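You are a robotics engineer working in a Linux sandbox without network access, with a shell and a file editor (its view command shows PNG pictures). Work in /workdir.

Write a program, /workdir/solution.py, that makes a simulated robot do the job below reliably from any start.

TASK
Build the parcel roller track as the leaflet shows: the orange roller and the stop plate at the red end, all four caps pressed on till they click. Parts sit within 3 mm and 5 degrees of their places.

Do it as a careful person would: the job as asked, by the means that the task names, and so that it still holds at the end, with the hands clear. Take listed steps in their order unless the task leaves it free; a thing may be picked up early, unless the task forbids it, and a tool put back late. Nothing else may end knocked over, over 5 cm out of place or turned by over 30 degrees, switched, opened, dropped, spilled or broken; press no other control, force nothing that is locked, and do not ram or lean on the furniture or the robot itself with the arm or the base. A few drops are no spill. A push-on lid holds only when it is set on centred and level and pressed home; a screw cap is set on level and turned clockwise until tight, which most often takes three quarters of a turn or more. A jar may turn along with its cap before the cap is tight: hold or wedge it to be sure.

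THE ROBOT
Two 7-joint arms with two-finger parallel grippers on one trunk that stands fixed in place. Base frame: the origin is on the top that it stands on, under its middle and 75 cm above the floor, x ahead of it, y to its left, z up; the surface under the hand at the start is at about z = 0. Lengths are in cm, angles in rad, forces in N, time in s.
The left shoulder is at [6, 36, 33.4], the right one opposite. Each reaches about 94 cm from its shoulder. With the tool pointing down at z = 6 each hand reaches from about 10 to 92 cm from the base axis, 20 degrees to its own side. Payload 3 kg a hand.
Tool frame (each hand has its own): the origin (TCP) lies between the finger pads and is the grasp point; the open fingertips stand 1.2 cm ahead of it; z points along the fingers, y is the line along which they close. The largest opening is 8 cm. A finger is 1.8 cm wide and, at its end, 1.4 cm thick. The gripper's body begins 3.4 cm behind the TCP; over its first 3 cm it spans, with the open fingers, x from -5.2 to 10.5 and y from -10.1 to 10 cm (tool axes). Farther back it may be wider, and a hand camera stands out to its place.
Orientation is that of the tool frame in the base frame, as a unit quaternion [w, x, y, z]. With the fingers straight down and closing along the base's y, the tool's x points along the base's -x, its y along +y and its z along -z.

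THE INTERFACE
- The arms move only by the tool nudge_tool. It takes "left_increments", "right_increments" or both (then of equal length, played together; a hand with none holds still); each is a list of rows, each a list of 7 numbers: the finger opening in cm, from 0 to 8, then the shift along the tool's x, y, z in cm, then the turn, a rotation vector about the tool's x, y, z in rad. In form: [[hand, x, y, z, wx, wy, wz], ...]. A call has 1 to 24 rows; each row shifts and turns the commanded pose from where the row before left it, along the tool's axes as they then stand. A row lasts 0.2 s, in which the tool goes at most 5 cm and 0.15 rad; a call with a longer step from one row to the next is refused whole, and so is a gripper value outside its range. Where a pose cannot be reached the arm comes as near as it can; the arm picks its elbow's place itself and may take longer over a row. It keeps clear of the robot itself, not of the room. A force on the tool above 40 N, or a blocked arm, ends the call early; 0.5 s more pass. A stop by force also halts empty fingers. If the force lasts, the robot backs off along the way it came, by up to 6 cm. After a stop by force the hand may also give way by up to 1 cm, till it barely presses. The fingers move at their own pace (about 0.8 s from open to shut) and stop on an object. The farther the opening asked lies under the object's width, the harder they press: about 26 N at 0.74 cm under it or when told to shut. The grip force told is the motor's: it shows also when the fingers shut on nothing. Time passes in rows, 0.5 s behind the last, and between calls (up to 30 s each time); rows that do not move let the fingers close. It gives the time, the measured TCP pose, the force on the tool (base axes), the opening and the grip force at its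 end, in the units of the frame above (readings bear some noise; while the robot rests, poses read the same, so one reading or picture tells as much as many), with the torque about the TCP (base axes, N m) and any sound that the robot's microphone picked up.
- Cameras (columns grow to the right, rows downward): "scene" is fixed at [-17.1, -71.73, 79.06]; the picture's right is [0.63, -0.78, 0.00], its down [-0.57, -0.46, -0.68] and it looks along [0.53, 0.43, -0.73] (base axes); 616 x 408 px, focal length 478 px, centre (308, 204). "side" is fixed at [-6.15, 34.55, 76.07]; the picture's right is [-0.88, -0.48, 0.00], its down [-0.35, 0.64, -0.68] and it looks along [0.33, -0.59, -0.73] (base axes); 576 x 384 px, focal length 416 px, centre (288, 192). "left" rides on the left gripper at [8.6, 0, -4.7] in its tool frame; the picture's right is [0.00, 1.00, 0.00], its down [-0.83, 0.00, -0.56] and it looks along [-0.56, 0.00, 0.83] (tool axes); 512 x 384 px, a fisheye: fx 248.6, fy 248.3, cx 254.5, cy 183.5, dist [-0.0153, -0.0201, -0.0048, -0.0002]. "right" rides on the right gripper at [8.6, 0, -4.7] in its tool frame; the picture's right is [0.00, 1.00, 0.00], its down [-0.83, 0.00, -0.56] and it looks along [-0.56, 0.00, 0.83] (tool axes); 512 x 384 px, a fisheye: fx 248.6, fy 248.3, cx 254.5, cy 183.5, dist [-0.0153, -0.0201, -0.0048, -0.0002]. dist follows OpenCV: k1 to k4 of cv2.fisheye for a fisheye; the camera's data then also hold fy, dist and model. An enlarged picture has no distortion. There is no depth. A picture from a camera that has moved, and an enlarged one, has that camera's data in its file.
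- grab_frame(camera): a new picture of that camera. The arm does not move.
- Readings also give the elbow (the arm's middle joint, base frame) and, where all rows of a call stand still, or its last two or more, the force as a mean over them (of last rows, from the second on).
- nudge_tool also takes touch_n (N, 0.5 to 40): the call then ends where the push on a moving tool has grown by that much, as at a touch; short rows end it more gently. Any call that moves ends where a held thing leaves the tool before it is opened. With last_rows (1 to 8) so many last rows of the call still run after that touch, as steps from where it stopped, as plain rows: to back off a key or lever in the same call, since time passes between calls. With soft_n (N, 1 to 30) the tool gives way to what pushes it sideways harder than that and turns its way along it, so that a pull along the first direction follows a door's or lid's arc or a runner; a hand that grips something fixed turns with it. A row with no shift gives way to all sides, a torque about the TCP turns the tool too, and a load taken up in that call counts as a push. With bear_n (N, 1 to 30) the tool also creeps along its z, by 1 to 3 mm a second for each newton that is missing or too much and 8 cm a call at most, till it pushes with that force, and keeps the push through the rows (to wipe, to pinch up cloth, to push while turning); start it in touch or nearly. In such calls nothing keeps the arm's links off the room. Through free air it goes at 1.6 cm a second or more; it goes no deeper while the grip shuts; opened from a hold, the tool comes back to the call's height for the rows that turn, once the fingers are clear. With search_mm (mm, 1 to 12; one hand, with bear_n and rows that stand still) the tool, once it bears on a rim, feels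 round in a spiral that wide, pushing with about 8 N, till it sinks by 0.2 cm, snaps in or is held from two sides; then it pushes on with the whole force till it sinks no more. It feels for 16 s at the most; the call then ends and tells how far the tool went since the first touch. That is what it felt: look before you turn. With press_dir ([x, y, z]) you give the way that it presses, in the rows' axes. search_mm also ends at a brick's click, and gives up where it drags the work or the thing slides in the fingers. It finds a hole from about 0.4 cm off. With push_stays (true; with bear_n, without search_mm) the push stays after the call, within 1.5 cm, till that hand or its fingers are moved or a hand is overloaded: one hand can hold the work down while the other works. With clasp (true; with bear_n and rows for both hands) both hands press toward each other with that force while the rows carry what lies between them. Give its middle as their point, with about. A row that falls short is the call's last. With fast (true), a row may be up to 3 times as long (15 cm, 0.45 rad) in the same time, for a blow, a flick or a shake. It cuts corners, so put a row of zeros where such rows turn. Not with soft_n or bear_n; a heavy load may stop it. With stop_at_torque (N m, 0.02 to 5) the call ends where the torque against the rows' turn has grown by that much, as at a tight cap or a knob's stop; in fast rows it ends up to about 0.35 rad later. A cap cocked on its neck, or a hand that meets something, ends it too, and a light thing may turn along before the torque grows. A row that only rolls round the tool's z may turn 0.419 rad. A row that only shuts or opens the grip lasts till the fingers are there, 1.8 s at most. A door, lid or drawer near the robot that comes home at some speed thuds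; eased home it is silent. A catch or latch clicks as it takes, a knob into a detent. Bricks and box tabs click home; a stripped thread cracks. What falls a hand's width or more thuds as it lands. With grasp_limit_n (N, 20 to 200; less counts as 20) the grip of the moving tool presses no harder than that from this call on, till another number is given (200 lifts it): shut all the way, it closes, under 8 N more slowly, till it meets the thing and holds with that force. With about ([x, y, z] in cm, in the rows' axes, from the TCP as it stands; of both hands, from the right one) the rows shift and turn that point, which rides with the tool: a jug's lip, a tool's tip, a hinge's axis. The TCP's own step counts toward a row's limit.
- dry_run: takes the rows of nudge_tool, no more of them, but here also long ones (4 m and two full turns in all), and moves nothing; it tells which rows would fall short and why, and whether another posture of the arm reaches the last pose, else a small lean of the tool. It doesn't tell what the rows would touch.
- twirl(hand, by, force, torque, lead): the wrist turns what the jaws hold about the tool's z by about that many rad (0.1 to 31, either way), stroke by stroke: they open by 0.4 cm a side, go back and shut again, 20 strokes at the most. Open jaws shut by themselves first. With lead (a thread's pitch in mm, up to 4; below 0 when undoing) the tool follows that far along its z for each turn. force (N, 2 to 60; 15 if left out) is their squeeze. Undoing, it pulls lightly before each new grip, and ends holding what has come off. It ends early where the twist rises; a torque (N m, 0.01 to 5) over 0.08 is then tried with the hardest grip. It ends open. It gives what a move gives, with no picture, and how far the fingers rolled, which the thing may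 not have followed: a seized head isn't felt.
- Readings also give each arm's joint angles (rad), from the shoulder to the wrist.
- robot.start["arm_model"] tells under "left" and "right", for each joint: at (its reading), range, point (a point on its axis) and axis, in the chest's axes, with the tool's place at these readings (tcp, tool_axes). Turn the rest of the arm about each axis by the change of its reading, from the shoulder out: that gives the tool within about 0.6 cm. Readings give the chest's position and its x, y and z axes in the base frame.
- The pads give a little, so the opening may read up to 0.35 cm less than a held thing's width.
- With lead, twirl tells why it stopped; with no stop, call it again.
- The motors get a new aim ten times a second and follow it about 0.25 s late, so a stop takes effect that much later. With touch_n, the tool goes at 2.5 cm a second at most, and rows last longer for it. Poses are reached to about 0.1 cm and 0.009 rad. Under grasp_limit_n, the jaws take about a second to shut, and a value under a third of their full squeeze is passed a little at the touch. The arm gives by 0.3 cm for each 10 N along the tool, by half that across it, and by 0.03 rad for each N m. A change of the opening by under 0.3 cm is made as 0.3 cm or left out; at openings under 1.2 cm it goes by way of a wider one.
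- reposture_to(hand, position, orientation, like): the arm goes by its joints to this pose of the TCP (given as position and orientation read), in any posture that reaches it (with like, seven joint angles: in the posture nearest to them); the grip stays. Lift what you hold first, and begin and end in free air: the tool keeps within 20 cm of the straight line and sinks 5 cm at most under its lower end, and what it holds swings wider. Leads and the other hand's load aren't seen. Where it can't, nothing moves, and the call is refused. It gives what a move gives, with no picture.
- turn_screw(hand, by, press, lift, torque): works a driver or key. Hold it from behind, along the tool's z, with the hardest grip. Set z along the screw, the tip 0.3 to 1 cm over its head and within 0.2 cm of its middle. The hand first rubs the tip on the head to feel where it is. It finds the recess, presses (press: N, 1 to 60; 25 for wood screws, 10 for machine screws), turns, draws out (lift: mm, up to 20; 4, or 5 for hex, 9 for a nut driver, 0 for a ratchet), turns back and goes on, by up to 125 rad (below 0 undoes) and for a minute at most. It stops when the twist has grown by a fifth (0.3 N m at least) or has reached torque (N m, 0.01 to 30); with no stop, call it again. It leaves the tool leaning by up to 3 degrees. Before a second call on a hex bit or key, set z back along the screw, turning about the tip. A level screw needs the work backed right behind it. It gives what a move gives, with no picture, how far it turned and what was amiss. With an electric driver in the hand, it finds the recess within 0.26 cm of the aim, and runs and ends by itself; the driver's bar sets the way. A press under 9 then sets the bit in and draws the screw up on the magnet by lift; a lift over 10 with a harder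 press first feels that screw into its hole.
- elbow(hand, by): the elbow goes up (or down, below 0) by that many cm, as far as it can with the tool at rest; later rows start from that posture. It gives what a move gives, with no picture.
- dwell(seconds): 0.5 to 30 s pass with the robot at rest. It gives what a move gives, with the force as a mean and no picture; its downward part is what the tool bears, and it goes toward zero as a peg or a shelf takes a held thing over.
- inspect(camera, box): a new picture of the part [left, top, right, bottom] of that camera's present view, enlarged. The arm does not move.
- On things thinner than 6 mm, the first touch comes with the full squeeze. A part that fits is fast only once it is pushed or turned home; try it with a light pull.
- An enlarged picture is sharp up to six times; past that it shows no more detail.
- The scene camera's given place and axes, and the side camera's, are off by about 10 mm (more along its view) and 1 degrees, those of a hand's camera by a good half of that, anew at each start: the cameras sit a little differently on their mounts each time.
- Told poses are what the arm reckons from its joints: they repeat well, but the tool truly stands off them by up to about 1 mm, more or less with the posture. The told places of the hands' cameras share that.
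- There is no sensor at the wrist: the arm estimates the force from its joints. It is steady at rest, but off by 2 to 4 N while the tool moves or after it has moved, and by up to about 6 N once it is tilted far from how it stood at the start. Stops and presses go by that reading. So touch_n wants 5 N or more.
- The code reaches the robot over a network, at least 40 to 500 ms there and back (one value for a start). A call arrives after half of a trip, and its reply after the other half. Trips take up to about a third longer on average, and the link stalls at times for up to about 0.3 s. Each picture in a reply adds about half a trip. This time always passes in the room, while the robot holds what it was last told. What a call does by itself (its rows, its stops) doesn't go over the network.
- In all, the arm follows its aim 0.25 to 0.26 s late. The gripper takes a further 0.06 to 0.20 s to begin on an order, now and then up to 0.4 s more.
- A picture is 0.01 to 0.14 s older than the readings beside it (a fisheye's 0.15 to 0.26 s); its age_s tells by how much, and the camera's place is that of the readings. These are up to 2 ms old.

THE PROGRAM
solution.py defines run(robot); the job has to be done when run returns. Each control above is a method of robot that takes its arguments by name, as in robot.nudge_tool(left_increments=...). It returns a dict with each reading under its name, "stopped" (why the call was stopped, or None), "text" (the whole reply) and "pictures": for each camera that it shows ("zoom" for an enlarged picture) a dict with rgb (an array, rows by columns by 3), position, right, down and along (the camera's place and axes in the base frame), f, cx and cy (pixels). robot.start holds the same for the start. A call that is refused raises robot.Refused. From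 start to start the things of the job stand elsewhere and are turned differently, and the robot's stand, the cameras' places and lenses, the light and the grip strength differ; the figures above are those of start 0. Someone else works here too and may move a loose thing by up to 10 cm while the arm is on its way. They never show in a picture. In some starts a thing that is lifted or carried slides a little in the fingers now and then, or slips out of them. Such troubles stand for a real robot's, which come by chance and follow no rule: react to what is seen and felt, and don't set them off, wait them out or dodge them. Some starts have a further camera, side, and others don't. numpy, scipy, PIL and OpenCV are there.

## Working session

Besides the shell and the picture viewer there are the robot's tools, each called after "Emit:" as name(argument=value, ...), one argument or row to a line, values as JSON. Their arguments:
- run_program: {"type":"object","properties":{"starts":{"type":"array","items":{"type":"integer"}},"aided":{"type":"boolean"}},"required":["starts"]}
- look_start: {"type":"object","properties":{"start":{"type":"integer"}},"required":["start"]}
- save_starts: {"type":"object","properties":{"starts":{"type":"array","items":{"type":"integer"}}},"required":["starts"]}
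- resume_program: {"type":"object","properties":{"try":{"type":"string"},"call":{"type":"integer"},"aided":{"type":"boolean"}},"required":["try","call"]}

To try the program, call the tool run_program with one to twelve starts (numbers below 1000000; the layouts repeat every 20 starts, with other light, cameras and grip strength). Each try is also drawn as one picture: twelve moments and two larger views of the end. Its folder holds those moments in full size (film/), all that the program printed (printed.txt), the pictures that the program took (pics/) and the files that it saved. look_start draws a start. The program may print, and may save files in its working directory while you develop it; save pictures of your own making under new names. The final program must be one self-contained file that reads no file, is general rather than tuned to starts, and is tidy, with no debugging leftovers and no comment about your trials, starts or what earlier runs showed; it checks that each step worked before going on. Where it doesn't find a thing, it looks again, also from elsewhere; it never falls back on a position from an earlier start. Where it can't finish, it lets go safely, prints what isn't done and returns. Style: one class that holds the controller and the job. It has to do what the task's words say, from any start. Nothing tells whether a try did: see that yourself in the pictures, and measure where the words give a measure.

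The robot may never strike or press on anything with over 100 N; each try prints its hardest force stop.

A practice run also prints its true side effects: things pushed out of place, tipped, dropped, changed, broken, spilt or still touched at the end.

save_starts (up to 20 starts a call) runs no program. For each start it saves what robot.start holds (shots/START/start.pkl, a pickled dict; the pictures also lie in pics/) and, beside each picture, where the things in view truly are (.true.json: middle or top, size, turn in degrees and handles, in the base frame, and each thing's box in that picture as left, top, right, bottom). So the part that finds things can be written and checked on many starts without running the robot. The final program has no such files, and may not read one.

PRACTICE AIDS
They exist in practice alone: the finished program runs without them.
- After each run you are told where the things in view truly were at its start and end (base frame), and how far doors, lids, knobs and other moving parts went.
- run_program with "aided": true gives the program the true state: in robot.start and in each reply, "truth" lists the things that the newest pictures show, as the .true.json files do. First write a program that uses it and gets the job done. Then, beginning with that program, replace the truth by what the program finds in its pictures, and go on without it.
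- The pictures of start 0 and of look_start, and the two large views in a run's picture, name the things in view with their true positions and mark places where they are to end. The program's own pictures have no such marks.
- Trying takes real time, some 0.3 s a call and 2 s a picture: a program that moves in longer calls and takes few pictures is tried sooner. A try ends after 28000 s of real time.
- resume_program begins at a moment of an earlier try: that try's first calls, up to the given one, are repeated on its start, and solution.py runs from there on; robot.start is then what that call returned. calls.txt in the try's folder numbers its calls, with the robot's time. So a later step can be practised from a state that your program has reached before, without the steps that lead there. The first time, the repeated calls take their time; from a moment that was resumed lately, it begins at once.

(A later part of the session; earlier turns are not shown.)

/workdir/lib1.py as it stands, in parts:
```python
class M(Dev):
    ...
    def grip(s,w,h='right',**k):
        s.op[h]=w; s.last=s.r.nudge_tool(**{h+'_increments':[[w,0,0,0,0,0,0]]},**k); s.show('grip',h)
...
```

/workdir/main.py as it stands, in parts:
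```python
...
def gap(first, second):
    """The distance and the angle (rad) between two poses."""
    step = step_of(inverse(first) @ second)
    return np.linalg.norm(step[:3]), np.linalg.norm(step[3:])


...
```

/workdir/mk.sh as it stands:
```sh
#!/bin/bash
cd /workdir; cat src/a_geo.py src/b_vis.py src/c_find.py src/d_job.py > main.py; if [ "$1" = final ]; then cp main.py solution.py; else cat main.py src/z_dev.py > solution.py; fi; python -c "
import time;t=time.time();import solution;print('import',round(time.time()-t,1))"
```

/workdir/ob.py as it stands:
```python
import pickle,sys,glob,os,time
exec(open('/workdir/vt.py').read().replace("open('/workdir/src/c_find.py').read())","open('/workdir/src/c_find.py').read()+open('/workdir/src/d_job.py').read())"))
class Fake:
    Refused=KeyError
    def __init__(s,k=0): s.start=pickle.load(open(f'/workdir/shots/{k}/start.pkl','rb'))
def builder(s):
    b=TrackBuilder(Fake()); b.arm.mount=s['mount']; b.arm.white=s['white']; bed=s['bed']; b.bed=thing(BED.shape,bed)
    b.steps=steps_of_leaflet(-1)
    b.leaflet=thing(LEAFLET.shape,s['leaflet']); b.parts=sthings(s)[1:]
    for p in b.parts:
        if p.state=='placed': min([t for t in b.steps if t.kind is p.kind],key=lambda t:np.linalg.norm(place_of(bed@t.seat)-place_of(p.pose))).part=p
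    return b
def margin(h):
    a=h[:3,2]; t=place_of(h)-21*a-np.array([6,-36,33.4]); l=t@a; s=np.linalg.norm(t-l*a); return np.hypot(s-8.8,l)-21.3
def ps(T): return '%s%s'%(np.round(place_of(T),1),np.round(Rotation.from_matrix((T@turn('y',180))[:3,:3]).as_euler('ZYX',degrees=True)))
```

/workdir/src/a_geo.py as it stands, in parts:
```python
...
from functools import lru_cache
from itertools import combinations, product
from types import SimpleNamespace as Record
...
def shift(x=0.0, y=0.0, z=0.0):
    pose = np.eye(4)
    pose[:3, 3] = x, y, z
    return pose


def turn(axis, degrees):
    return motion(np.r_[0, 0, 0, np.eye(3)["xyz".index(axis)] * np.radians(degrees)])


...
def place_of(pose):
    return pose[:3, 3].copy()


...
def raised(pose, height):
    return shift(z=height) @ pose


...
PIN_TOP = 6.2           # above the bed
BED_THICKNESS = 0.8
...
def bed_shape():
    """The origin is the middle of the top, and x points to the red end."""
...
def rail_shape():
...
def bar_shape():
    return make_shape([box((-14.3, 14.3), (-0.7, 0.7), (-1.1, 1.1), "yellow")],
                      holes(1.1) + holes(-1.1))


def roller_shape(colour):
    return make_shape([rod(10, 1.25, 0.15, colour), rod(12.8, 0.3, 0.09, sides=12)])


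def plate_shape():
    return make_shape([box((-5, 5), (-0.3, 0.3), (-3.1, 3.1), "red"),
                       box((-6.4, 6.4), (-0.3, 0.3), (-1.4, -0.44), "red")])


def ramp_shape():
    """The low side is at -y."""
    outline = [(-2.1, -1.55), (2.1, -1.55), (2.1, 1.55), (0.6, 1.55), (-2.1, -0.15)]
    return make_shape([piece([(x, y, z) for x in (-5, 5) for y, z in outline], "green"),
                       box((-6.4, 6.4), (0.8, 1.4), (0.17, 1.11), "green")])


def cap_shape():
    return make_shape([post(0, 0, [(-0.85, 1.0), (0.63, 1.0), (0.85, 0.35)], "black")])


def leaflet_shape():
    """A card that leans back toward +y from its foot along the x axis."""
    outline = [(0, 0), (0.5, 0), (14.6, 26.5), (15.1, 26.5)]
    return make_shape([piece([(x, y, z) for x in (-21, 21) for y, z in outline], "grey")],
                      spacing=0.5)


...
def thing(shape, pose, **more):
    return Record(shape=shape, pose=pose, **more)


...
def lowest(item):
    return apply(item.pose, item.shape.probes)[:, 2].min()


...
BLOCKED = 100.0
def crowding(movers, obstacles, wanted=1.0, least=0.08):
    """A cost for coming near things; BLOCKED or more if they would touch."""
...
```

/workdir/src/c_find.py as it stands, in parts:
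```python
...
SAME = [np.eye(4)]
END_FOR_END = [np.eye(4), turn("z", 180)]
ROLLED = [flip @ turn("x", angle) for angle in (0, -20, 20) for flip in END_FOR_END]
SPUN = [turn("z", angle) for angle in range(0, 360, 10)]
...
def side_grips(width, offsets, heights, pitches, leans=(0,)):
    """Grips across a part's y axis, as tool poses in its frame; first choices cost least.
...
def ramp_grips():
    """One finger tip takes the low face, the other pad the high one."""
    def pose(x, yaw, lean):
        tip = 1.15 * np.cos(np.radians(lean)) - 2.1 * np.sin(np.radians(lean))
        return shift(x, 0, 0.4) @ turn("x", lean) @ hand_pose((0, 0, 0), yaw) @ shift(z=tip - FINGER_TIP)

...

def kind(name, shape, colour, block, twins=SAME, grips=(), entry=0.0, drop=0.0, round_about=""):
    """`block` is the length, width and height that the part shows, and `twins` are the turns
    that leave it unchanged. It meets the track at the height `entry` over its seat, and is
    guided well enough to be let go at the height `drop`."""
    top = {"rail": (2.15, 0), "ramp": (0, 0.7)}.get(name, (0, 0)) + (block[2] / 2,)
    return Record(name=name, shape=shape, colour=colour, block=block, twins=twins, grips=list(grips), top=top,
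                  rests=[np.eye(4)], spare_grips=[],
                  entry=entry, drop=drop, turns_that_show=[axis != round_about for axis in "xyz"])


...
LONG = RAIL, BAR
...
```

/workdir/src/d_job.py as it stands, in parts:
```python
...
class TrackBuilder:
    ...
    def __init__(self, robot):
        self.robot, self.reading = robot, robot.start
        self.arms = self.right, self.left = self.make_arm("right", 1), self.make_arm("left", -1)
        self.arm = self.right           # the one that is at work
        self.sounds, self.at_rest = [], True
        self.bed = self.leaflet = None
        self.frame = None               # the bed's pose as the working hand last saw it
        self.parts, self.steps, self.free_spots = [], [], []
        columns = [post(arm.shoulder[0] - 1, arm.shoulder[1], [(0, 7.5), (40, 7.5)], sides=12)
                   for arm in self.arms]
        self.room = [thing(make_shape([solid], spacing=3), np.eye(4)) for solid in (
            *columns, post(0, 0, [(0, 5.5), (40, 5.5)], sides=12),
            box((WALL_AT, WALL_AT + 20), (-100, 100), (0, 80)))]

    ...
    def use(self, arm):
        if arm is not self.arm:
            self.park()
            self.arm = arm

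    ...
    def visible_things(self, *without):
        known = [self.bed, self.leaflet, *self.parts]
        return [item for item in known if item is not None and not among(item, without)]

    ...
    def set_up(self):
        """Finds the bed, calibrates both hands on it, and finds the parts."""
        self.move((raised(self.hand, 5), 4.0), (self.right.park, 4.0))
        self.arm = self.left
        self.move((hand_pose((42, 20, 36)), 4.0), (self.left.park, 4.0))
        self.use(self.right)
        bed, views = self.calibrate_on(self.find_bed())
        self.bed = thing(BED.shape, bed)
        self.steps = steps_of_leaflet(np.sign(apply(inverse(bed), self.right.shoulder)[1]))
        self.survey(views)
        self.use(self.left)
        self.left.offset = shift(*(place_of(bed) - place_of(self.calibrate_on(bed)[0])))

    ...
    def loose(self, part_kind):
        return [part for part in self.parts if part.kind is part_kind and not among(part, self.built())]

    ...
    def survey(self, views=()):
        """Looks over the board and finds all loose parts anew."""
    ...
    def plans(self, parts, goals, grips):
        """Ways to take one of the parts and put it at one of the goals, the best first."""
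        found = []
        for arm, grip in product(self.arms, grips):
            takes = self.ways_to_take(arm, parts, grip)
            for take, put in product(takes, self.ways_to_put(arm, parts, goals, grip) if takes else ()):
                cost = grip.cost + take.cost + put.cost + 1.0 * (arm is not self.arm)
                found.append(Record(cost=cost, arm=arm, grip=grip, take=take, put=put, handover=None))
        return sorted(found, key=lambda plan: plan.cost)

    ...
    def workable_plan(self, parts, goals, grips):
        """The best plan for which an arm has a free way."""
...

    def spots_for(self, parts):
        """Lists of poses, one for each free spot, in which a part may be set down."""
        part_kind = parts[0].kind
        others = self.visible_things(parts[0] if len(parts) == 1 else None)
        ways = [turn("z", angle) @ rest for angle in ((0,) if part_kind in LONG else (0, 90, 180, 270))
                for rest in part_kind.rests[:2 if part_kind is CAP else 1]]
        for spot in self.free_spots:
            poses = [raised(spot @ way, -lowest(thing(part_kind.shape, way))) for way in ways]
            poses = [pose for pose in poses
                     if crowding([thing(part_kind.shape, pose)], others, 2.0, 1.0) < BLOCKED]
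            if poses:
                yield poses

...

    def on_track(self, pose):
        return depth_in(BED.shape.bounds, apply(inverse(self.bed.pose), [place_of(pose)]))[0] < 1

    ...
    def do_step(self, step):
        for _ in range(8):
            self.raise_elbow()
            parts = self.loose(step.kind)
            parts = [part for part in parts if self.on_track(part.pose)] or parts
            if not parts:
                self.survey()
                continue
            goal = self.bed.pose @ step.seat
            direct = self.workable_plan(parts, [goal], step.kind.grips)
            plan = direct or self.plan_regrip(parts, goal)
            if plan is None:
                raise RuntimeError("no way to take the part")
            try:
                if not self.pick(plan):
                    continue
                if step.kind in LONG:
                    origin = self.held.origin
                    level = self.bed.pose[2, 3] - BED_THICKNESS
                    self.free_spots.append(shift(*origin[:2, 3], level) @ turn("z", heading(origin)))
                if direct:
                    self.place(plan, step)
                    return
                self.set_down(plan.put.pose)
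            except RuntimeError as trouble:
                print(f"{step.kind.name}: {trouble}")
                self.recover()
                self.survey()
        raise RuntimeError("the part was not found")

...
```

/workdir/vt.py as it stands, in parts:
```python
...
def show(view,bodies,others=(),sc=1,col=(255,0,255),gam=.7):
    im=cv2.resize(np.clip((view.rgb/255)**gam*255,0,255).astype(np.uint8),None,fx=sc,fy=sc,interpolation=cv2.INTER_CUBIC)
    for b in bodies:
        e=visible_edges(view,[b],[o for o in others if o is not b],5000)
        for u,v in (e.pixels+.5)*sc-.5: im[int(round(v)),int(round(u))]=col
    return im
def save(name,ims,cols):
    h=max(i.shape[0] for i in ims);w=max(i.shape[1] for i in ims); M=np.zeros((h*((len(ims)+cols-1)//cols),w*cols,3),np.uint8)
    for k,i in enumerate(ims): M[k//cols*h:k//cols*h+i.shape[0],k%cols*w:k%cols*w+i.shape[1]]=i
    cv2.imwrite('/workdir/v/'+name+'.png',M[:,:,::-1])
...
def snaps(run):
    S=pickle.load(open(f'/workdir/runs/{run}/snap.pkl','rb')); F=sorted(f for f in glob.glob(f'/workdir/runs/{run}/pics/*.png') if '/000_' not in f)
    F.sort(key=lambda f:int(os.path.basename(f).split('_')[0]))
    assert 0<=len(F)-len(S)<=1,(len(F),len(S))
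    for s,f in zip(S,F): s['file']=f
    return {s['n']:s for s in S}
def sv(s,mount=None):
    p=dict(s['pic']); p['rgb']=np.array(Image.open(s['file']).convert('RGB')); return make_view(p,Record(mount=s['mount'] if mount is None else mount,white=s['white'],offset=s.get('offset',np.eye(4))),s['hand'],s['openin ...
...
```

```bash
cd /workdir && python - <<'E'
s=open('src/c_find.py').read()
a=s.index('def kind('); b=s.index('KINDS = ')
s=s[:a]+'''def kind(name, shape, colour, block, twins=SAME, grips=(), spare_grips=(), entry=0.0, drop=0.0,
         round_about="", top=(0, 0)):
    """Describes a kind of part.

    `block` is the length, width and height that it shows, and `twins` are the turns that leave
    it unchanged. `grips` serve to put it in its seat, `spare_grips` only to move it elsewhere.
    It meets the track at the height `entry` over its seat, is guided well enough to be let go
    at the height `drop`, and can be pressed on at the place `top`.
    """
    return Record(name=name, shape=shape, colour=colour, block=block, twins=twins, grips=list(grips),
                  spare_grips=list(spare_grips), entry=entry, drop=drop, top=(*top, block[2] / 2),
                  rests=[np.eye(4)], turns_that_show=[axis != round_about for axis in "xyz"])


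LONG_OFFSETS = (0, 1.5, -1.5, 2.3, -2.3, 3.2, -3.2, 4.5, -4.5)
END_OFFSETS = (6, -6, 8, -8, 10, -10, 12, -12, 13.3, -13.3)
ROLLER_GRIPS = side_grips(2.5, (0, 1, -1, 2, -2), (0.1, 0.35, 0.6), (32, 35, 28, 22, 12))
BED = kind("bed", bed_shape(), "grey", (31, 15.1, BED_THICKNESS))
LEAFLET = kind("leaflet", leaflet_shape(), "grey", (42, 5, 0.2))
RAIL = kind("rail", rail_shape(), "metal", (28.6, 1.4, 2.8), END_FOR_END,
            side_grips(1.4, LONG_OFFSETS, (0.6, 0.85), (33, 36, 29, 24)),
            side_grips(1.4, END_OFFSETS, (0.2,), (30, 10)), PIN_TOP, top=(2.15, 0))
BAR = kind("guide bar", bar_shape(), "yellow", (28.6, 1.4, 2.2), END_FOR_END,
           side_grips(1.4, LONG_OFFSETS[:-2], (0.4, 0.6), (33, 36, 29, 24)),
           side_grips(1.4, END_OFFSETS, (0.4,), (30, 10)), PIN_TOP - 2.8)
BLUE_ROLLER = kind("blue roller", roller_shape("blue"), "blue", (10, 2.2, 2.5), ROLLED,
                   ROLLER_GRIPS, entry=2.15, round_about="x")
ORANGE_ROLLER = kind("orange roller", roller_shape("orange"), "orange", (10, 2.2, 2.5), ROLLED,
                     ROLLER_GRIPS, entry=2.15, round_about="x")
PLATE = kind("stop plate", plate_shape(), "red", (10, 0.7, 6.2), END_FOR_END,
             side_grips(0.6, (0, 1, 2, 3), (2.3, 2.6), (28, 33, 22), (0, 4, -4, 8, -8)), entry=2.8)
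RAMP = kind("ramp", ramp_shape(), "green", (10, 4.2, 3.1), SAME, ramp_grips(),
            entry=2.8, drop=2.4, top=(0, 0.7))
CAP = kind("cap", cap_shape(), "black", (1.8, 1.8, 1.7), SPUN,
           side_grips(2.0, (0,), (0.6,), (30, 22, 37, 44, 49, 10, 0, -8)),
           entry=1.2, drop=0.45, round_about="z")
'''+s[b:]
open('src/c_find.py','w').write(s)
s=open('src/d_job.py').read()
a=s.index('    def spots_for(self, parts):'); b=s.index('    def on_track(')
s=s[:a]+'''    def mark_out_spots(self):
        """Notes the stretch of board that the long parts lie on as room for setting parts down."""
        places = np.array([place_of(part.pose) for part in self.parts if part.kind in LONG])
        if len(places):
            x, level = np.median(places[:, 0]), self.bed.pose[2, 3] - BED_THICKNESS
            low, high = places[:, 1].min(), places[:, 1].max()
            ys = sorted(np.arange(low, high + 1, 1.3), key=lambda y: abs(y - low - 5))
            self.spots = [shift(x + ahead, y, level) for ahead in (0, 4, -4) for y in ys]

    def spots_for(self, part, goal):
        """Lists of poses, one for each free spot, from which a part could go to its goal."""
        others, present = self.visible_things(part), part.pose
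        angles = (0, 180) if part.kind in LONG else (0, 180, 90, 270)
        ways = [turn("z", angle) for angle in angles[::len(part.kind.twins[:2])]]
        for spot in self.spots:
            poses = []
            for way in ways:
                part.pose = raised(spot @ way, -lowest(thing(part.shape, way)))
                if crowding([part], others, 2.2, 2.0) < BLOCKED and self.plans([part], [goal], part.kind.grips):
                    poses.append(part.pose)
            part.pose = present
            if poses:
                yield poses

    def plan_regrip(self, parts, goal):
        """A plan that sets a part down where it can be taken as its seat needs it."""
        for part in parts:
            for poses in islice(self.spots_for(part, goal), 4):
                plan = self.workable_plan([part], poses, part.kind.grips + part.kind.spare_grips)
                if plan is not None:
                    return plan
        return None

'''+s[b:]
s=s.replace("self.parts, self.steps, self.free_spots = [], [], []","self.parts, self.steps, self.spots = [], [], []")
a=s.index('                if step.kind in LONG:\n                    origin'); b=s.index('                if direct:')
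s=s[:a]+s[b:]
s=s.replace('''        self.survey(views)
        self.use(self.left)''','''        self.survey(views)
        self.mark_out_spots()
        self.use(self.left)''')
open('src/d_job.py','w').write(s)
s=open('src/a_geo.py').read()
s=s.replace("import combinations, product","import combinations, islice, product")
open('src/a_geo.py','w').write(s)
E
./mk.sh; cat > t9.py <<'E'
exec(open('/workdir/ob.py').read())
S=snaps('024_start1'); s=[s for s in S.values() if s['why']=='pick'][0]; b=builder(s); b.mark_out_spots(); sp=b.spots
s=[s for s in S.values() if s['why']=='pick'][-1]; b=builder(s); b.spots=sp; b.in_reach=lambda *a:True; b.use=lambda a:setattr(b,'arm',a)
b.loose(BAR)[0].pose=shift(27.7,9.64,1.7); b.loose(BAR)[1].pose=shift(36.3,11.9,1.7)
t=time.time(); p=b.plan_regrip(b.loose(BAR),b.bed.pose@b.steps[9].seat); print(time.time()-t,p.arm.side,p.cost,ps(p.take.hand),ps(p.put.hand),ps(p.put.pose))
E
python t9.py
```

```text
import 0.8
1.5288565158843994 right 6.1236633991765865 [19.6  9.6  2.4][180.  10.   0.] [37.8  1.3  2.4][ 0. 10.  0.] [29.7  1.3  1.7][180.   0. 180.]
```

```bash
cd /workdir && python - <<'E'
s=open('src/d_job.py').read()
s=s.replace('''                cost = grip.cost + take.cost + put.cost + 1.0 * (arm is not self.arm)
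''','''                cost = grip.cost + take.cost + put.cost + 0.3 * gap(take.hand, put.hand)[1] + (arm is not self.arm)
''')
open('src/d_job.py','w').write(s)
E
./mk.sh
```

```text
import 0.6
```

Emit:
run_program(
  starts=[1,0,2,4,5,6],
  aided=true,
)

```text
start 1: the program ran to its end; ended at 875 s after 613 calls; force stops 0; side effects: none; picture: runs/025_start1/film.png
truly, at the start (base frame, cm): slotted rail middle [29.8, -4.0, 2.0], turned 0.0 degrees; yellow guide bar middle [29.8, 6.4, 1.7], turned 0.0 degrees; slotted rail middle [29.8, 1.2, 2.0], turned 0.0 degrees; yellow guide bar middle [36.4, 11.9, 1.7], turned 1.0 degrees; blue roller middle [22.4, -45.6, 2.1], turned -90.0 degrees; blue roller middle [22.4, -58.6, 2.1], turned -90.0 degrees; blue roller middle [37.2, -45.6, 2.1], turned -90.0 degrees; blue roller middle [37.2, -52.1, 2.1], turned -90.0 degrees; orange brake roller middle [22.4, -52.1, 2.1], turned -90.0 degrees; red stop plate middle [40.3, -13.5, 3.9], turned 0.0 degrees; green ramp middle [39.2, -33.0, 2.2], turned 0.0 degrees; push cap middle [34.4, -7.0, 1.5], turned -178.0 degrees; push cap middle [36.8, -18.1, 1.5], turned 14.0 degrees; push cap middle [34.8, -32.5, 1.5], turned -90.0 degrees; push cap middle [34.8, -38.0, 1.5], turned -90.0 degrees; track leaflet middle [55.2, -24.0, 13.3], turned -90.0 degrees
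truly, at the end (base frame, cm): slotted rail middle [17.8, -24.0, 2.8], turned -90.0 degrees; yellow guide bar middle [29.5, -23.9, 5.3], turned -90.0 degrees; slotted rail middle [29.5, -24.0, 2.8], turned -90.0 degrees; yellow guide bar middle [17.7, -24.0, 5.3], turned -90.0 degrees; blue roller middle [23.6, -15.4, 3.3], turned -90.0 degrees; blue roller middle [23.6, -24.0, 3.3], turned -90.0 degrees; blue roller middle [23.6, -19.8, 3.3], turned -90.0 degrees; blue roller middle [23.6, -28.4, 3.3], turned -90.0 degrees; orange brake roller middle [23.6, -32.7, 3.3], turned -90.0 degrees; red stop plate middle [23.6, -35.6, 4.5], turned -90.0 degrees; green ramp middle [23.6, -11.3, 3.0], turned -90.0 degrees; push cap middle [17.8, -37.4, 7.3], turned 111.0 degrees; push cap middle [17.8, -10.6, 7.3], turned 74.0 degrees; push cap middle [29.4, -10.6, 7.3], turned -11.0 degrees; push cap middle [29.4, -37.4, 7.3], turned -107.0 degrees; washcloth middle [23.0, -79.8, 2.2], its own corners [[21.9, -84.6, 0.3], [29.1, -75.8, 0.3], [19.6, -77.7, 3.9], [13.7, -86.8, 0.3]], 28% lying open
truly, parts that move: right drawer of the table slides from 0 (shut) to 310 (open) mm: 0 at the start, 0 to 0 on the way, 0 at the end
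done 15 /15 !! pick #424 the fingers did not close on the part 1.00/219

start 0: the program ran to its end; ended at 742 s after 569 calls; force stops 0; side effects: none; picture: runs/025_start0/film.png
truly, at the start (base frame, cm): slotted rail middle [29.8, -4.0, 2.0], turned 0.0 degrees; yellow guide bar middle [29.8, 6.4, 1.7], turned 0.0 degrees; slotted rail middle [29.8, 1.2, 2.0], turned 0.0 degrees; yellow guide bar middle [29.8, 11.6, 1.7], turned 0.0 degrees; blue roller middle [22.4, -45.6, 2.1], turned -90.0 degrees; blue roller middle [22.4, -58.6, 2.1], turned -90.0 degrees; blue roller middle [37.2, -45.6, 2.1], turned -90.0 degrees; blue roller middle [37.2, -52.1, 2.1], turned -90.0 degrees; orange brake roller middle [22.4, -52.1, 2.1], turned -90.0 degrees; red stop plate middle [40.3, -13.5, 3.9], turned 0.0 degrees; green ramp middle [39.2, -33.0, 2.2], turned 0.0 degrees; push cap middle [34.8, -10.0, 1.5], turned -90.0 degrees; push cap middle [36.8, -21.0, 1.5], turned 55.0 degrees; push cap middle [34.8, -32.5, 1.5], turned -90.0 degrees; push cap middle [33.6, -35.8, 1.5], turned 94.0 degrees; track leaflet middle [55.2, -24.0, 13.3], turned -90.0 degrees
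truly, at the end (base frame, cm): slotted rail middle [17.7, -24.1, 2.8], turned -90.0 degrees; yellow guide bar middle [29.4, -24.0, 5.3], turned -90.0 degrees; slotted rail middle [29.4, -24.0, 2.8], turned -90.0 degrees; yellow guide bar middle [17.7, -24.1, 5.3], turned -90.0 degrees; blue roller middle [23.6, -15.4, 3.3], turned -90.0 degrees; blue roller middle [23.6, -24.1, 3.3], turned -90.0 degrees; blue roller middle [23.5, -19.8, 3.3], turned -90.0 degrees; blue roller middle [23.6, -28.4, 3.3], turned -90.0 degrees; orange brake roller middle [23.5, -32.6, 3.3], turned -90.0 degrees; red stop plate middle [23.7, -35.6, 4.5], turned -90.0 degrees; green ramp middle [23.6, -11.3, 3.0], turned -90.0 degrees; push cap middle [17.8, -37.4, 7.3], turned -170.0 degrees; push cap middle [17.7, -10.6, 7.3], turned 111.0 degrees; push cap middle [29.4, -37.4, 7.3], turned 180.0 degrees; push cap middle [29.3, -10.6, 7.3], turned -179.0 degrees; washcloth middle [23.0, -79.8, 2.2], its own corners [[21.9, -84.6, 0.3], [29.1, -75.8, 0.3], [19.6, -77.7, 3.9], [13.7, -86.8, 0.3]], 28% lying open
done 15 /15

start 2: the program ran to its end; ended at 906 s after 629 calls; force stops 0; side effects: none; picture: runs/025_start2/film.png
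truly, at the start (base frame, cm): slotted rail middle [29.8, -4.0, 2.0], turned 0.0 degrees; yellow guide bar middle [29.8, 6.4, 1.7], turned 0.0 degrees; slotted rail middle [29.8, 1.2, 2.0], turned 0.0 degrees; yellow guide bar middle [29.8, 11.6, 1.7], turned 0.0 degrees; blue roller middle [22.4, -45.6, 2.1], turned -90.0 degrees; blue roller middle [22.4, -58.6, 2.1], turned -90.0 degrees; blue roller middle [37.2, -45.6, 2.1], turned -90.0 degrees; blue roller middle [37.2, -52.1, 2.1], turned -90.0 degrees; orange brake roller middle [22.4, -52.1, 2.1], turned -90.0 degrees; red stop plate middle [40.3, -13.5, 3.9], turned 0.0 degrees; green ramp middle [39.2, -33.0, 2.2], turned 0.0 degrees; push cap middle [36.7, -8.8, 1.5], turned 163.0 degrees; push cap middle [36.8, -15.5, 1.5], turned 1.0 degrees; push cap middle [34.1, -29.8, 1.5], turned 69.0 degrees; push cap middle [34.8, -38.0, 1.5], turned -90.0 degrees; track leaflet middle [55.2, -24.0, 13.3], turned -90.0 degrees
truly, at the end (base frame, cm): slotted rail middle [17.7, -24.0, 2.8], turned -90.0 degrees; yellow guide bar middle [29.5, -24.0, 5.3], turned -90.0 degrees; slotted rail middle [29.5, -24.1, 2.8], turned 90.0 degrees; yellow guide bar middle [17.7, -24.0, 5.3], turned -90.0 degrees; blue roller middle [23.6, -15.4, 3.3], turned -90.0 degrees; blue roller middle [23.6, -28.4, 3.3], turned -90.0 degrees; blue roller middle [23.7, -19.7, 3.3], turned -90.0 degrees; blue roller middle [23.6, -24.1, 3.3], turned -90.0 degrees; orange brake roller middle [23.5, -32.7, 3.3], turned -90.0 degrees; red stop plate middle [23.5, -35.7, 4.5], turned -90.0 degrees; green ramp middle [23.7, -11.4, 3.0], turned -90.0 degrees; push cap middle [36.7, -8.8, 1.5], turned 163.0 degrees; push cap middle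 [36.8, -15.5, 1.5], turned 1.0 degrees; push cap middle [34.1, -29.8, 1.5], turned 69.0 degrees; push cap middle [17.8, -37.4, 7.3], turned -51.0 degrees; track board middle [29.8, -24.0, 1.3], turned -90.0 degrees
done 12 /15 !! pick #476 the hand met something on its way down 0.98/76
 !! pick #496 the hand met something on its way down 0.97/73
 !! pick #516 the hand met something on its way down 1.00/77
 !! pick #536 the hand met something on its way down 0.97/75
 !! pick #556 the hand met something on its way down 0.94/69
 !! pick #576 the hand met something on its way down 0.95/70

start 4: the program ran to its end; ended at 1003 s after 796 calls; force stops 1, the hardest at 46 N; side effects: none; picture: runs/025_start4/film.png
truly, at the start (base frame, cm): slotted rail middle [25.3, -4.9, 2.0], turned 179.0 degrees; yellow guide bar middle [29.8, 6.4, 1.7], turned 0.0 degrees; slotted rail middle [29.8, 1.2, 2.0], turned 0.0 degrees; yellow guide bar middle [29.8, 11.6, 1.7], turned 0.0 degrees; blue roller middle [22.4, -45.6, 2.1], turned -90.0 degrees; blue roller middle [22.4, -58.6, 2.1], turned -90.0 degrees; blue roller middle [37.2, -45.6, 2.1], turned -90.0 degrees; blue roller middle [37.2, -52.1, 2.1], turned -90.0 degrees; orange brake roller middle [22.4, -52.1, 2.1], turned -90.0 degrees; red stop plate middle [40.3, -13.5, 3.9], turned 0.0 degrees; green ramp middle [39.2, -33.0, 2.2], turned 0.0 degrees; push cap middle [37.1, -12.0, 1.5], turned 76.0 degrees; push cap middle [36.9, -18.0, 1.5], turned 5.0 degrees; push cap middle [34.8, -32.5, 1.5], turned -90.0 degrees; push cap middle [34.8, -38.0, 1.5], turned -90.0 degrees; track leaflet middle [55.2, -24.0, 13.3], turned -90.0 degrees
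truly, at the end (base frame, cm): slotted rail middle [29.5, -23.9, 2.8], turned 90.0 degrees; yellow guide bar middle [29.4, -23.9, 5.3], turned -90.0 degrees; slotted rail middle [17.7, -24.0, 2.8], turned -90.0 degrees; yellow guide bar middle [17.8, -23.9, 5.3], turned -90.0 degrees; blue roller middle [23.6, -15.3, 3.3], turned -90.0 degrees; blue roller middle [23.6, -24.0, 3.3], turned -90.0 degrees; blue roller middle [23.6, -19.7, 3.3], turned -90.0 degrees; blue roller middle [23.6, -28.3, 3.3], turned -90.0 degrees; orange brake roller middle [23.6, -32.5, 3.3], turned -90.0 degrees; red stop plate middle [23.7, -35.5, 4.5], turned -90.0 degrees; green ramp middle [23.5, -11.3, 3.0], turned -90.0 degrees; push cap middle [17.8, -10.6, 7.3], turned 124.0 degrees; push cap middle [29.4, -37.4, 7.3], turned -31.0 degrees; push cap middle [29.4, -10.6, 7.3], turned -20.0 degrees; push cap middle [17.8, -37.4, 7.3], turned -24.0 degrees; washcloth middle [23.0, -79.8, 2.2], its own corners [[21.9, -84.6, 0.3], [29.1, -75.8, 0.3], [19.6, -77.7, 3.9], [13.7, -86.8, 0.3]], 28% lying open
done 15 /15 !! pick #329 the fingers did not close on the part 0.97/180
 !! pick #355 the part could not be lifted 0.94/238
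 !! locate_held #360 the part slipped out of the fingers 
 !! place #502 the part does not go into its seat 0.99/85 1.00/87 1.00/

start 5: the program ran to its end; ended at 824 s after 571 calls; force stops 0; side effects: none; picture: runs/025_start5/film.png
truly, at the start (base frame, cm): slotted rail middle [29.8, -4.0, 2.0], turned 0.0 degrees; yellow guide bar middle [29.8, 6.4, 1.7], turned 0.0 degrees; slotted rail middle [29.8, 1.2, 2.0], turned 0.0 degrees; yellow guide bar middle [39.8, 13.2, 1.7], turned 165.0 degrees; blue roller middle [22.4, -45.6, 2.1], turned -90.0 degrees; blue roller middle [22.4, -58.6, 2.1], turned -90.0 degrees; blue roller middle [37.2, -45.6, 2.1], turned -90.0 degrees; blue roller middle [37.2, -52.1, 2.1], turned -90.0 degrees; orange brake roller middle [22.4, -52.1, 2.1], turned -90.0 degrees; red stop plate middle [40.3, -13.5, 3.9], turned 0.0 degrees; green ramp middle [39.2, -33.0, 2.2], turned 0.0 degrees; push cap middle [34.9, -8.0, 1.5], turned -111.0 degrees; push cap middle [35.8, -22.2, 1.5], turned -65.0 degrees; push cap middle [34.8, -32.5, 1.5], turned -90.0 degrees; push cap middle [34.8, -38.0, 1.5], turned -90.0 degrees; track leaflet middle [55.2, -24.0, 13.3], turned -90.0 degrees
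truly, at the end (base frame, cm): slotted rail middle [17.7, -24.1, 2.8], turned -90.0 degrees; yellow guide bar middle [17.8, -23.9, 5.3], turned -90.0 degrees; slotted rail middle [29.5, -24.1, 2.8], turned -90.0 degrees; yellow guide bar middle [29.5, -23.9, 5.3], turned 90.0 degrees; blue roller middle [23.5, -15.5, 3.3], turned -90.0 degrees; blue roller middle [23.6, -24.1, 3.3], turned -90.0 degrees; blue roller middle [23.6, -19.8, 3.3], turned -90.0 degrees; blue roller middle [23.7, -28.4, 3.3], turned -90.0 degrees; orange brake roller middle [23.7, -32.7, 3.3], turned -90.0 degrees; red stop plate middle [23.7, -35.7, 4.5], turned -90.0 degrees; green ramp middle [23.6, -11.4, 3.0], turned -90.0 degrees; push cap middle [17.8, -37.4, 7.3], turned 161.0 degrees; push cap middle [29.4, -10.6, 7.3], turned 6.0 degrees; push cap middle [17.8, -10.6, 7.3], turned -21.0 degrees; push cap middle [29.4, -37.4, 7.3], turned -120.0 degrees; washcloth middle [23.0, -79.8, 2.2], its own corners [[21.9, -84.6, 0.3], [29.1, -75.8, 0.3], [19.6, -77.7, 3.9], [13.7, -86.8, 0.3]], 28% lying open
done 15 /15

start 6: the program ran to its end; ended at 564 s after 395 calls; force stops 0; side effects: none; picture: runs/025_start6/film.png
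truly, at the start (base frame, cm): slotted rail middle [29.8, -4.0, 2.0], turned 0.0 degrees; yellow guide bar middle [34.5, 6.7, 1.7], turned 178.0 degrees; slotted rail middle [38.0, 1.1, 2.0], turned -176.0 degrees; yellow guide bar middle [28.7, 15.5, 1.7], turned 12.0 degrees; blue roller middle [22.4, -45.6, 2.1], turned -90.0 degrees; blue roller middle [22.4, -58.6, 2.1], turned -90.0 degrees; blue roller middle [37.2, -45.6, 2.1], turned -90.0 degrees; blue roller middle [37.2, -52.1, 2.1], turned -90.0 degrees; orange brake roller middle [22.4, -52.1, 2.1], turned -90.0 degrees; red stop plate middle [40.3, -13.5, 3.9], turned 0.0 degrees; green ramp middle [39.2, -33.0, 2.2], turned 0.0 degrees; push cap middle [34.8, -10.0, 1.5], turned -90.0 degrees; push cap middle [36.4, -15.9, 1.5], turned -11.0 degrees; push cap middle [34.8, -32.5, 1.5], turned -90.0 degrees; push cap middle [34.8, -38.0, 1.5], turned -90.0 degrees; track leaflet middle [55.2, -24.0, 13.3], turned -90.0 degrees
truly, at the end (base frame, cm): slotted rail middle [29.5, -24.0, 2.8], turned 90.0 degrees; yellow guide bar middle [34.5, 6.7, 1.7], turned 178.0 degrees; slotted rail middle [17.8, -23.9, 2.8], turned -90.0 degrees; yellow guide bar middle [28.7, 15.5, 1.7], turned 12.0 degrees; blue roller middle [23.7, -19.6, 3.3], turned -90.0 degrees; blue roller middle [22.4, -58.6, 2.1], turned -90.0 degrees; blue roller middle [23.6, -24.0, 3.3], turned -90.0 degrees; blue roller middle [23.7, -28.3, 3.3], turned -90.0 degrees; orange brake roller middle [23.5, -32.6, 3.3], turned -90.0 degrees; red stop plate middle [40.3, -13.5, 3.9], turned 0.0 degrees; green ramp middle [39.2, -33.0, 2.2], turned 0.0 degrees; push cap middle [34.8, -10.0, 1.5], turned -90.0 degrees; push cap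 middle [36.4, -15.9, 1.5], turned -11.0 degrees; push cap middle [34.8, -32.5, 1.5], turned -90.0 degrees; push cap middle [34.8, -38.0, 1.5], turned -90.0 degrees; track board middle [29.8, -24.0, 1.3], turned -90.0 degrees
done 6 /15 !! pick #121 the part could not be lifted 1.00/229
 !! do_step #395 the part was not found 1.00/243 0.98/236 0.90/203 0.93 Not done: the part was not found ['blue roller', 'ramp', 'stop plate',
```

```bash
cd /workdir; cat > ctx.sh <<'E'
#!/bin/bash
# ctx.sh run : context round the troubles
grep -n -B${B:-7} -A${A:-1} -m${M:-4} '^!!' runs/$1/log.txt | grep -v "^--" | sed -E 's/ J\[[^]]*\]//; s/^[0-9]+[-:]//' | cut -c1-${W:-230}
E
chmod +x ctx.sh; echo == 1; ./ctx.sh 025_start1; echo == 2; M=2 ./ctx.sh 025_start2; echo == 6; ./ctx.sh 025_start6
```

```text
== 1
  #414 564s R[24.76 -21.59 13.16][90 36 0] F[-1 1 -0] op2.90 
seated True 0.99/333 0.99/330 guide bar[17.71 -23.87 5.25] y89.9 t0.2 T[17.7, -24.0, 5.3] y-90.0 t0 
workable_plan right guide bar[29.76 6.57 1.71] y-0.2 t0.3 cost 2.7 take[28.10 6.57 2.57][180 33 -0] put[29.39 -22.21 6.11][90 33 0] hold[1.66 0.00 0.85][0 33 0] 
  #419 572s R[28.14 6.61 8.56][179 33 -0] F[3 0 -1] op2.51 
  #422 575s R[28.11 6.65 6.07][180 33 -0] F[1 0 -1] op2.51 
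  #423 578s R[28.18 6.57 2.58][180 33 -0] F[1 1 0] op2.51 
  #424 579s R[28.18 6.57 2.58][180 33 -0] F[1 2 0] op0.00 
!! pick #424 the fingers did not close on the part 1.00/219
guide bar: the fingers did not close on the part
== 2
press_from_above h-0.07 ['snap'] 
  #467 642s R[18.08 -30.51 15.19][0 50 0] F[-1 -1 -2] op0.00 
seated True 1.00/74 1.00/82 cap[17.71 -37.45 7.34] y0.3 t0.2 T[17.8, -37.4, 7.3] y-51.0 t0 
workable_plan right cap[36.55 -8.85 1.50] y-0.1 t0.0 cost 2.0 take[36.67 -8.75 2.35][40 30 -0] put[17.60 -10.51 8.12][90 30 0] hold[0.15 0.00 0.86][0 30 0] (6.4s)
  #472 654s R[36.63 -8.73 8.20][40 30 -0] F[-0 1 -0] op3.09 
  #475 657s R[36.72 -8.80 5.80][40 30 -0] F[0 -1 -1] op3.09 
  #476 660s R[36.78 -8.89 2.72][40 30 -0] F[-0 0 1] op3.09 stopped in row 10 (right hand): TOUCH
!! pick #476 the hand met something on its way down 0.98/76
cap: the hand met something on its way down
  #483 670s R[35.81 -24.06 25.95][-0 34 -0] F[-0 1 -0] op3.09 
  #487 675s R[36.01 -52.01 25.88][-0 34 -0] F[1 1 -1] op3.09 
survey leaflet [45.46 -24.11 0.41] y-89.9 t0.4; cap[33.90 -29.96 1.58] y0.4 t0.0; cap[36.50 -8.98 1.58] y0.3 t0.0; cap[36.61 -15.67 1.58] y63.6 t0.0 
workable_plan right cap[36.50 -8.98 1.58] y0.3 t0.0 cost 1.8 take[36.60 -8.86 2.44][50 30 0] put[17.60 -10.51 8.12][90 30 0] hold[0.15 0.00 0.86][0 30 0] (6.9s)
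  #492 690s R[36.63 -8.78 8.75][50 30 0] F[2 -1 0] op3.09 
  #495 692s R[36.79 -8.77 5.86][51 30 -0] F[1 -2 -0] op3.09 
  #496 695s R[36.70 -8.77 3.50][50 30 -0] F[-1 0 -1] op3.09 stopped in row 7 (right hand): TOUCH
!! pick #496 the hand met something on its way down 0.97/73
cap: the hand met something on its way down
== 6
seated True 0.98/452 0.98/452 rail[17.88 -24.01 2.76] y89.9 t0.2 T[17.8, -24.0, 2.8] y-90.0 t0 
workable_plan right rail[29.93 -3.98 2.03] y-0.2 t0.2 cost 2.0 take[31.57 -3.99 2.89][-0 29 0] put[29.54 -22.33 3.62][90 29 0] hold[1.65 0.00 0.86][0 29 0] 
  #115 164s R[31.56 -3.98 8.90][-0 29 -0] F[-1 -0 -2] op2.48 
  #118 167s R[31.66 -3.92 6.43][0 29 0] F[-1 -0 -0] op2.48 
  #119 170s R[31.62 -3.97 2.92][0 29 0] F[-1 2 -2] op2.48 
  #120 172s R[31.61 -3.99 2.89][-0 29 0] F[-1 1 -1] op1.39 
  #121 174s R[31.67 -3.96 5.43][-0 29 0] F[0 0 -2] op0.00 stopped in row 6 (right hand): the held thing left the tool
!! pick #121 the part could not be lifted 1.00/229
rail: the part could not be lifted
  #377 540s R[36.00 -23.99 26.08][-0 34 0] F[-1 -1 -1] op2.89 
  #381 545s R[35.98 3.96 25.94][-0 34 0] F[-1 -1 -1] op2.89 
survey leaflet [45.67 -24.03 0.39] y-90.1 t0.4; stop plate[40.38 -13.56 3.90] y89.9 t0.3; ramp[39.23 -33.01 2.19] y-90.1 t0.1; guide bar[28.85 15.47 1.74] y12.4 t0.1; guide bar[34.62 6.74 1.67] y178.0 t0.3; cap[34.82 -37.98 1.53] 
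  #385 552s R[35.99 4.07 25.98][0 34 -0] F[-1 -2 -1] op2.89 
  #389 558s R[35.98 -23.99 25.88][0 34 0] F[-0 2 -2] op2.89 
  #393 562s R[36.00 -52.03 26.09][0 34 0] F[-0 -0 -0] op2.89 
survey leaflet [45.69 -24.02 0.38] y-90.1 t0.4; stop plate[40.37 -13.55 3.94] y89.9 t0.2; ramp[39.23 -33.01 2.21] y-90.2 t0.1; guide bar[28.84 15.45 1.76] y12.4 t0.1; guide bar[34.63 6.71 1.70] y178.0 t0.3; cap[34.83 -37.98 1.55] 
!! do_step #395 the part was not found 1.00/243 0.98/236 0.90/203 0.93/217 0.46/12 0.00/-70
Not done: the part was not found ['blue roller', 'ramp', 'stop plate', 'guide bar', 'guide bar', 'cap', 'cap', 'cap', 'cap']
```

```bash
cd /workdir && B=9 A=3 ./ctx.sh 025_start4
```

```text
  #315 381s R[22.72 -15.34 9.17][0 35 -0] F[-2 1 -0] op2.90 
  #319 384s R[22.80 -22.32 11.16][0 35 -0] F[-2 2 2] op2.90 
seated True 0.92/299 0.93/303 blue roller[23.60 -15.30 3.34] y-0.3 t0.2 T[23.6, -15.4, 3.3] y-90.0 t90 
workable_plan NONE 
workable_plan right ramp[39.05 -32.94 2.40] y-90.4 t0.1 cost 4.1 take[39.05 -29.44 3.07][90 -0 -6] put[33.31 0.39 2.65][-0 -0 0] hold[-3.50 -0.00 0.45][180 -0 0] 
  #324 395s R[39.02 -29.45 9.10][89 0 -6] F[-0 1 -0] op5.48 
  #327 397s R[39.25 -29.53 6.46][90 -0 -6] F[-2 3 1] op5.48 
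  #328 400s R[39.21 -29.53 2.84][89 0 -6] F[-2 3 0] op5.48 
  #329 402s R[39.19 -29.53 2.83][89 0 -6] F[-2 3 0] op0.00 
!! pick #329 the fingers did not close on the part 0.97/180
ramp: the fingers did not close on the part
  #330 403s R[39.20 -29.53 2.83][89 0 -6] F[-2 3 0] op0.41 
  #331 405s R[39.14 -29.47 6.84][89 -0 -6] F[-3 1 0] op0.41 
  #345 425s R[41.14 4.01 30.94][-0 34 0] F[-2 2 2] op0.41 
  #346 426s R[41.12 4.03 30.95][-0 34 0] F[-1 2 0] op0.41 right hand out of reach, approached as far as the arm can: row 1
workable_plan NONE 
workable_plan right ramp[40.22 -37.21 2.28] y-90.3 t0.1 cost 6.5 take[40.10 -40.71 3.18][90 -0 -12] put[33.31 0.39 2.65][180 -0 0] hold[3.50 -0.00 0.45][180 -0 0] 
  #349 437s R[40.04 -40.82 9.30][90 -0 -12] F[-2 1 -1] op5.63 
  #352 440s R[40.30 -40.60 6.61][90 -0 -12] F[-2 2 -0] op5.63 
  #353 442s R[40.30 -40.59 3.18][90 0 -12] F[-2 2 2] op5.63 
  #354 444s R[40.29 -40.62 3.26][90 0 -12] F[-1 3 3] op4.41 
  #355 445s R[40.31 -40.57 4.68][90 0 -12] F[2 3 10] op2.67 stopped in row 3 (right hand): the held thing left the tool
!! pick #355 the part could not be lifted 0.94/238
ramp: the part could not be lifted
  #356 446s R[40.29 -40.58 4.68][90 0 -12] F[1 3 11] op2.67 
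  #358 450s R[40.36 -40.62 6.38][90 0 0] F[-1 2 1] op0.00 
!! locate_held #360 the part slipped out of the fingers 
  #361 453s R[40.51 -40.58 4.92][90 0 0] F[-3 0 8] op0.00 
  #362 454s R[40.51 -40.58 4.92][90 -0 -0] F[-4 2 15] op0.00 
  #363 455s R[40.50 -40.58 4.92][90 -0 -0] F[-2 2 20] op0.00 
slot_in False h[2.83 2.83] 
  #491 603s R[26.48 -35.35 11.10][0 35 -0] F[-3 1 1] op0.61 
locate_held 1.00/87 1.00/86 0.91/116 stop plate[23.97 -35.30 8.68] y-0.1 t0.5 slid[-0.24 0.06 0.05][0.0 -1.8 -0.3] T[24.1, -35.4, 8.6] y-90.0 t2 
locate_track 0.86/334 0.86/334 0.87/459 [23.69 -23.93 1.48] y-90.2 t0.1 
  #496 607s R[26.55 -35.81 10.31][-0 35 -0] F[-4 1 -1] op0.61 
  #497 608s R[26.59 -35.79 9.99][-0 35 -0] F[-2 0 1] op0.61 stopped in row 3 (right hand): TOUCH
locate_held 1.00/87 1.00/84 0.84/97 stop plate[24.11 -35.73 7.53] y-0.1 t0.4 slid[-0.25 0.07 0.02][0.0 -1.9 -0.2] T[24.2, -35.8, 7.4] y-90.0 t2 
slot_in False h[2.88 2.96] 
  #502 612s R[26.48 -35.78 11.10][0 35 -0] F[-1 1 -0] op0.61 
!! place #502 the part does not go into its seat 0.99/85 1.00/87 1.00/84 0.84/97
stop plate: the part does not go into its seat
  #503 612s R[26.49 -35.79 11.10][0 35 -0] F[-1 1 -0] op0.61 
  #505 618s R[40.55 -11.05 10.49][89 35 -1] F[-1 -0 -2] op0.61 
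```

```bash
cd /workdir && grep "^survey" runs/025_start6/log.txt | sed 's/; /\n/g' | grep -i "roller\|survey" | cut -c1-60 | head -24; cat > t10.py <<'E'
exec(open('/workdir/ob.py').read())
S=snaps('025_start6'); L=[s for s in S.values() if s['why']=='survey'][-3:]; V=[sv(s) for s in L]
r=thing(BLUE_ROLLER.shape,shift(22.4,-58.6,2.1))
ims=[show(v,[r],sc=1) for v in V]
S=snaps('025_start2'); s=[s for s in S.values() if s['why']=='pick' and 470<s['n']<476][0]; ims.append(show(sv(s),[],sc=1))
save('a',ims,2); print([i.shape for i in ims])
E
python t10.py
```

```text
survey leaflet [45.92 -24.66 0.17] y-89.8 t0.9
blue roller[37.24 -52.07 2.13] y-0.1 t0.1
blue roller[37.25 -45.57 2.10] y-0.2 t0.2
blue roller[22.36 -58.54 2.19] y-0.0 t0.2
blue roller[22.46 -45.54 2.12] y0.1 t0.0
orange roller[22.42 -52.05 2.17] y-0.2 t0.2
survey leaflet [45.64 -24.06 0.40] y-90.0 t0.5
blue roller[37.22 -52.09 2.18] y-0.3 t0.1
blue roller[37.21 -45.61 2.17] y-0.4 t0.1
blue roller[22.39 -45.58 2.13] y-0.2 t0.0
orange roller[22.36 -52.06 2.14] y0.1 t0.1
survey leaflet [45.70 -24.01 0.38] y-90.1 t0.4
survey leaflet [45.69 -24.03 0.38] y-90.1 t0.4
survey leaflet [45.68 -24.04 0.34] y-90.0 t0.5
survey leaflet [45.66 -24.03 0.40] y-90.1 t0.4
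survey leaflet [45.68 -24.04 0.39] y-90.1 t0.4
survey leaflet [45.67 -23.99 0.40] y-90.1 t0.4
survey leaflet [45.67 -24.03 0.39] y-90.1 t0.4
survey leaflet [45.69 -24.02 0.38] y-90.1 t0.4
[(384, 512, 3), (384, 512, 3), (384, 512, 3), (512, 512, 3)]
```

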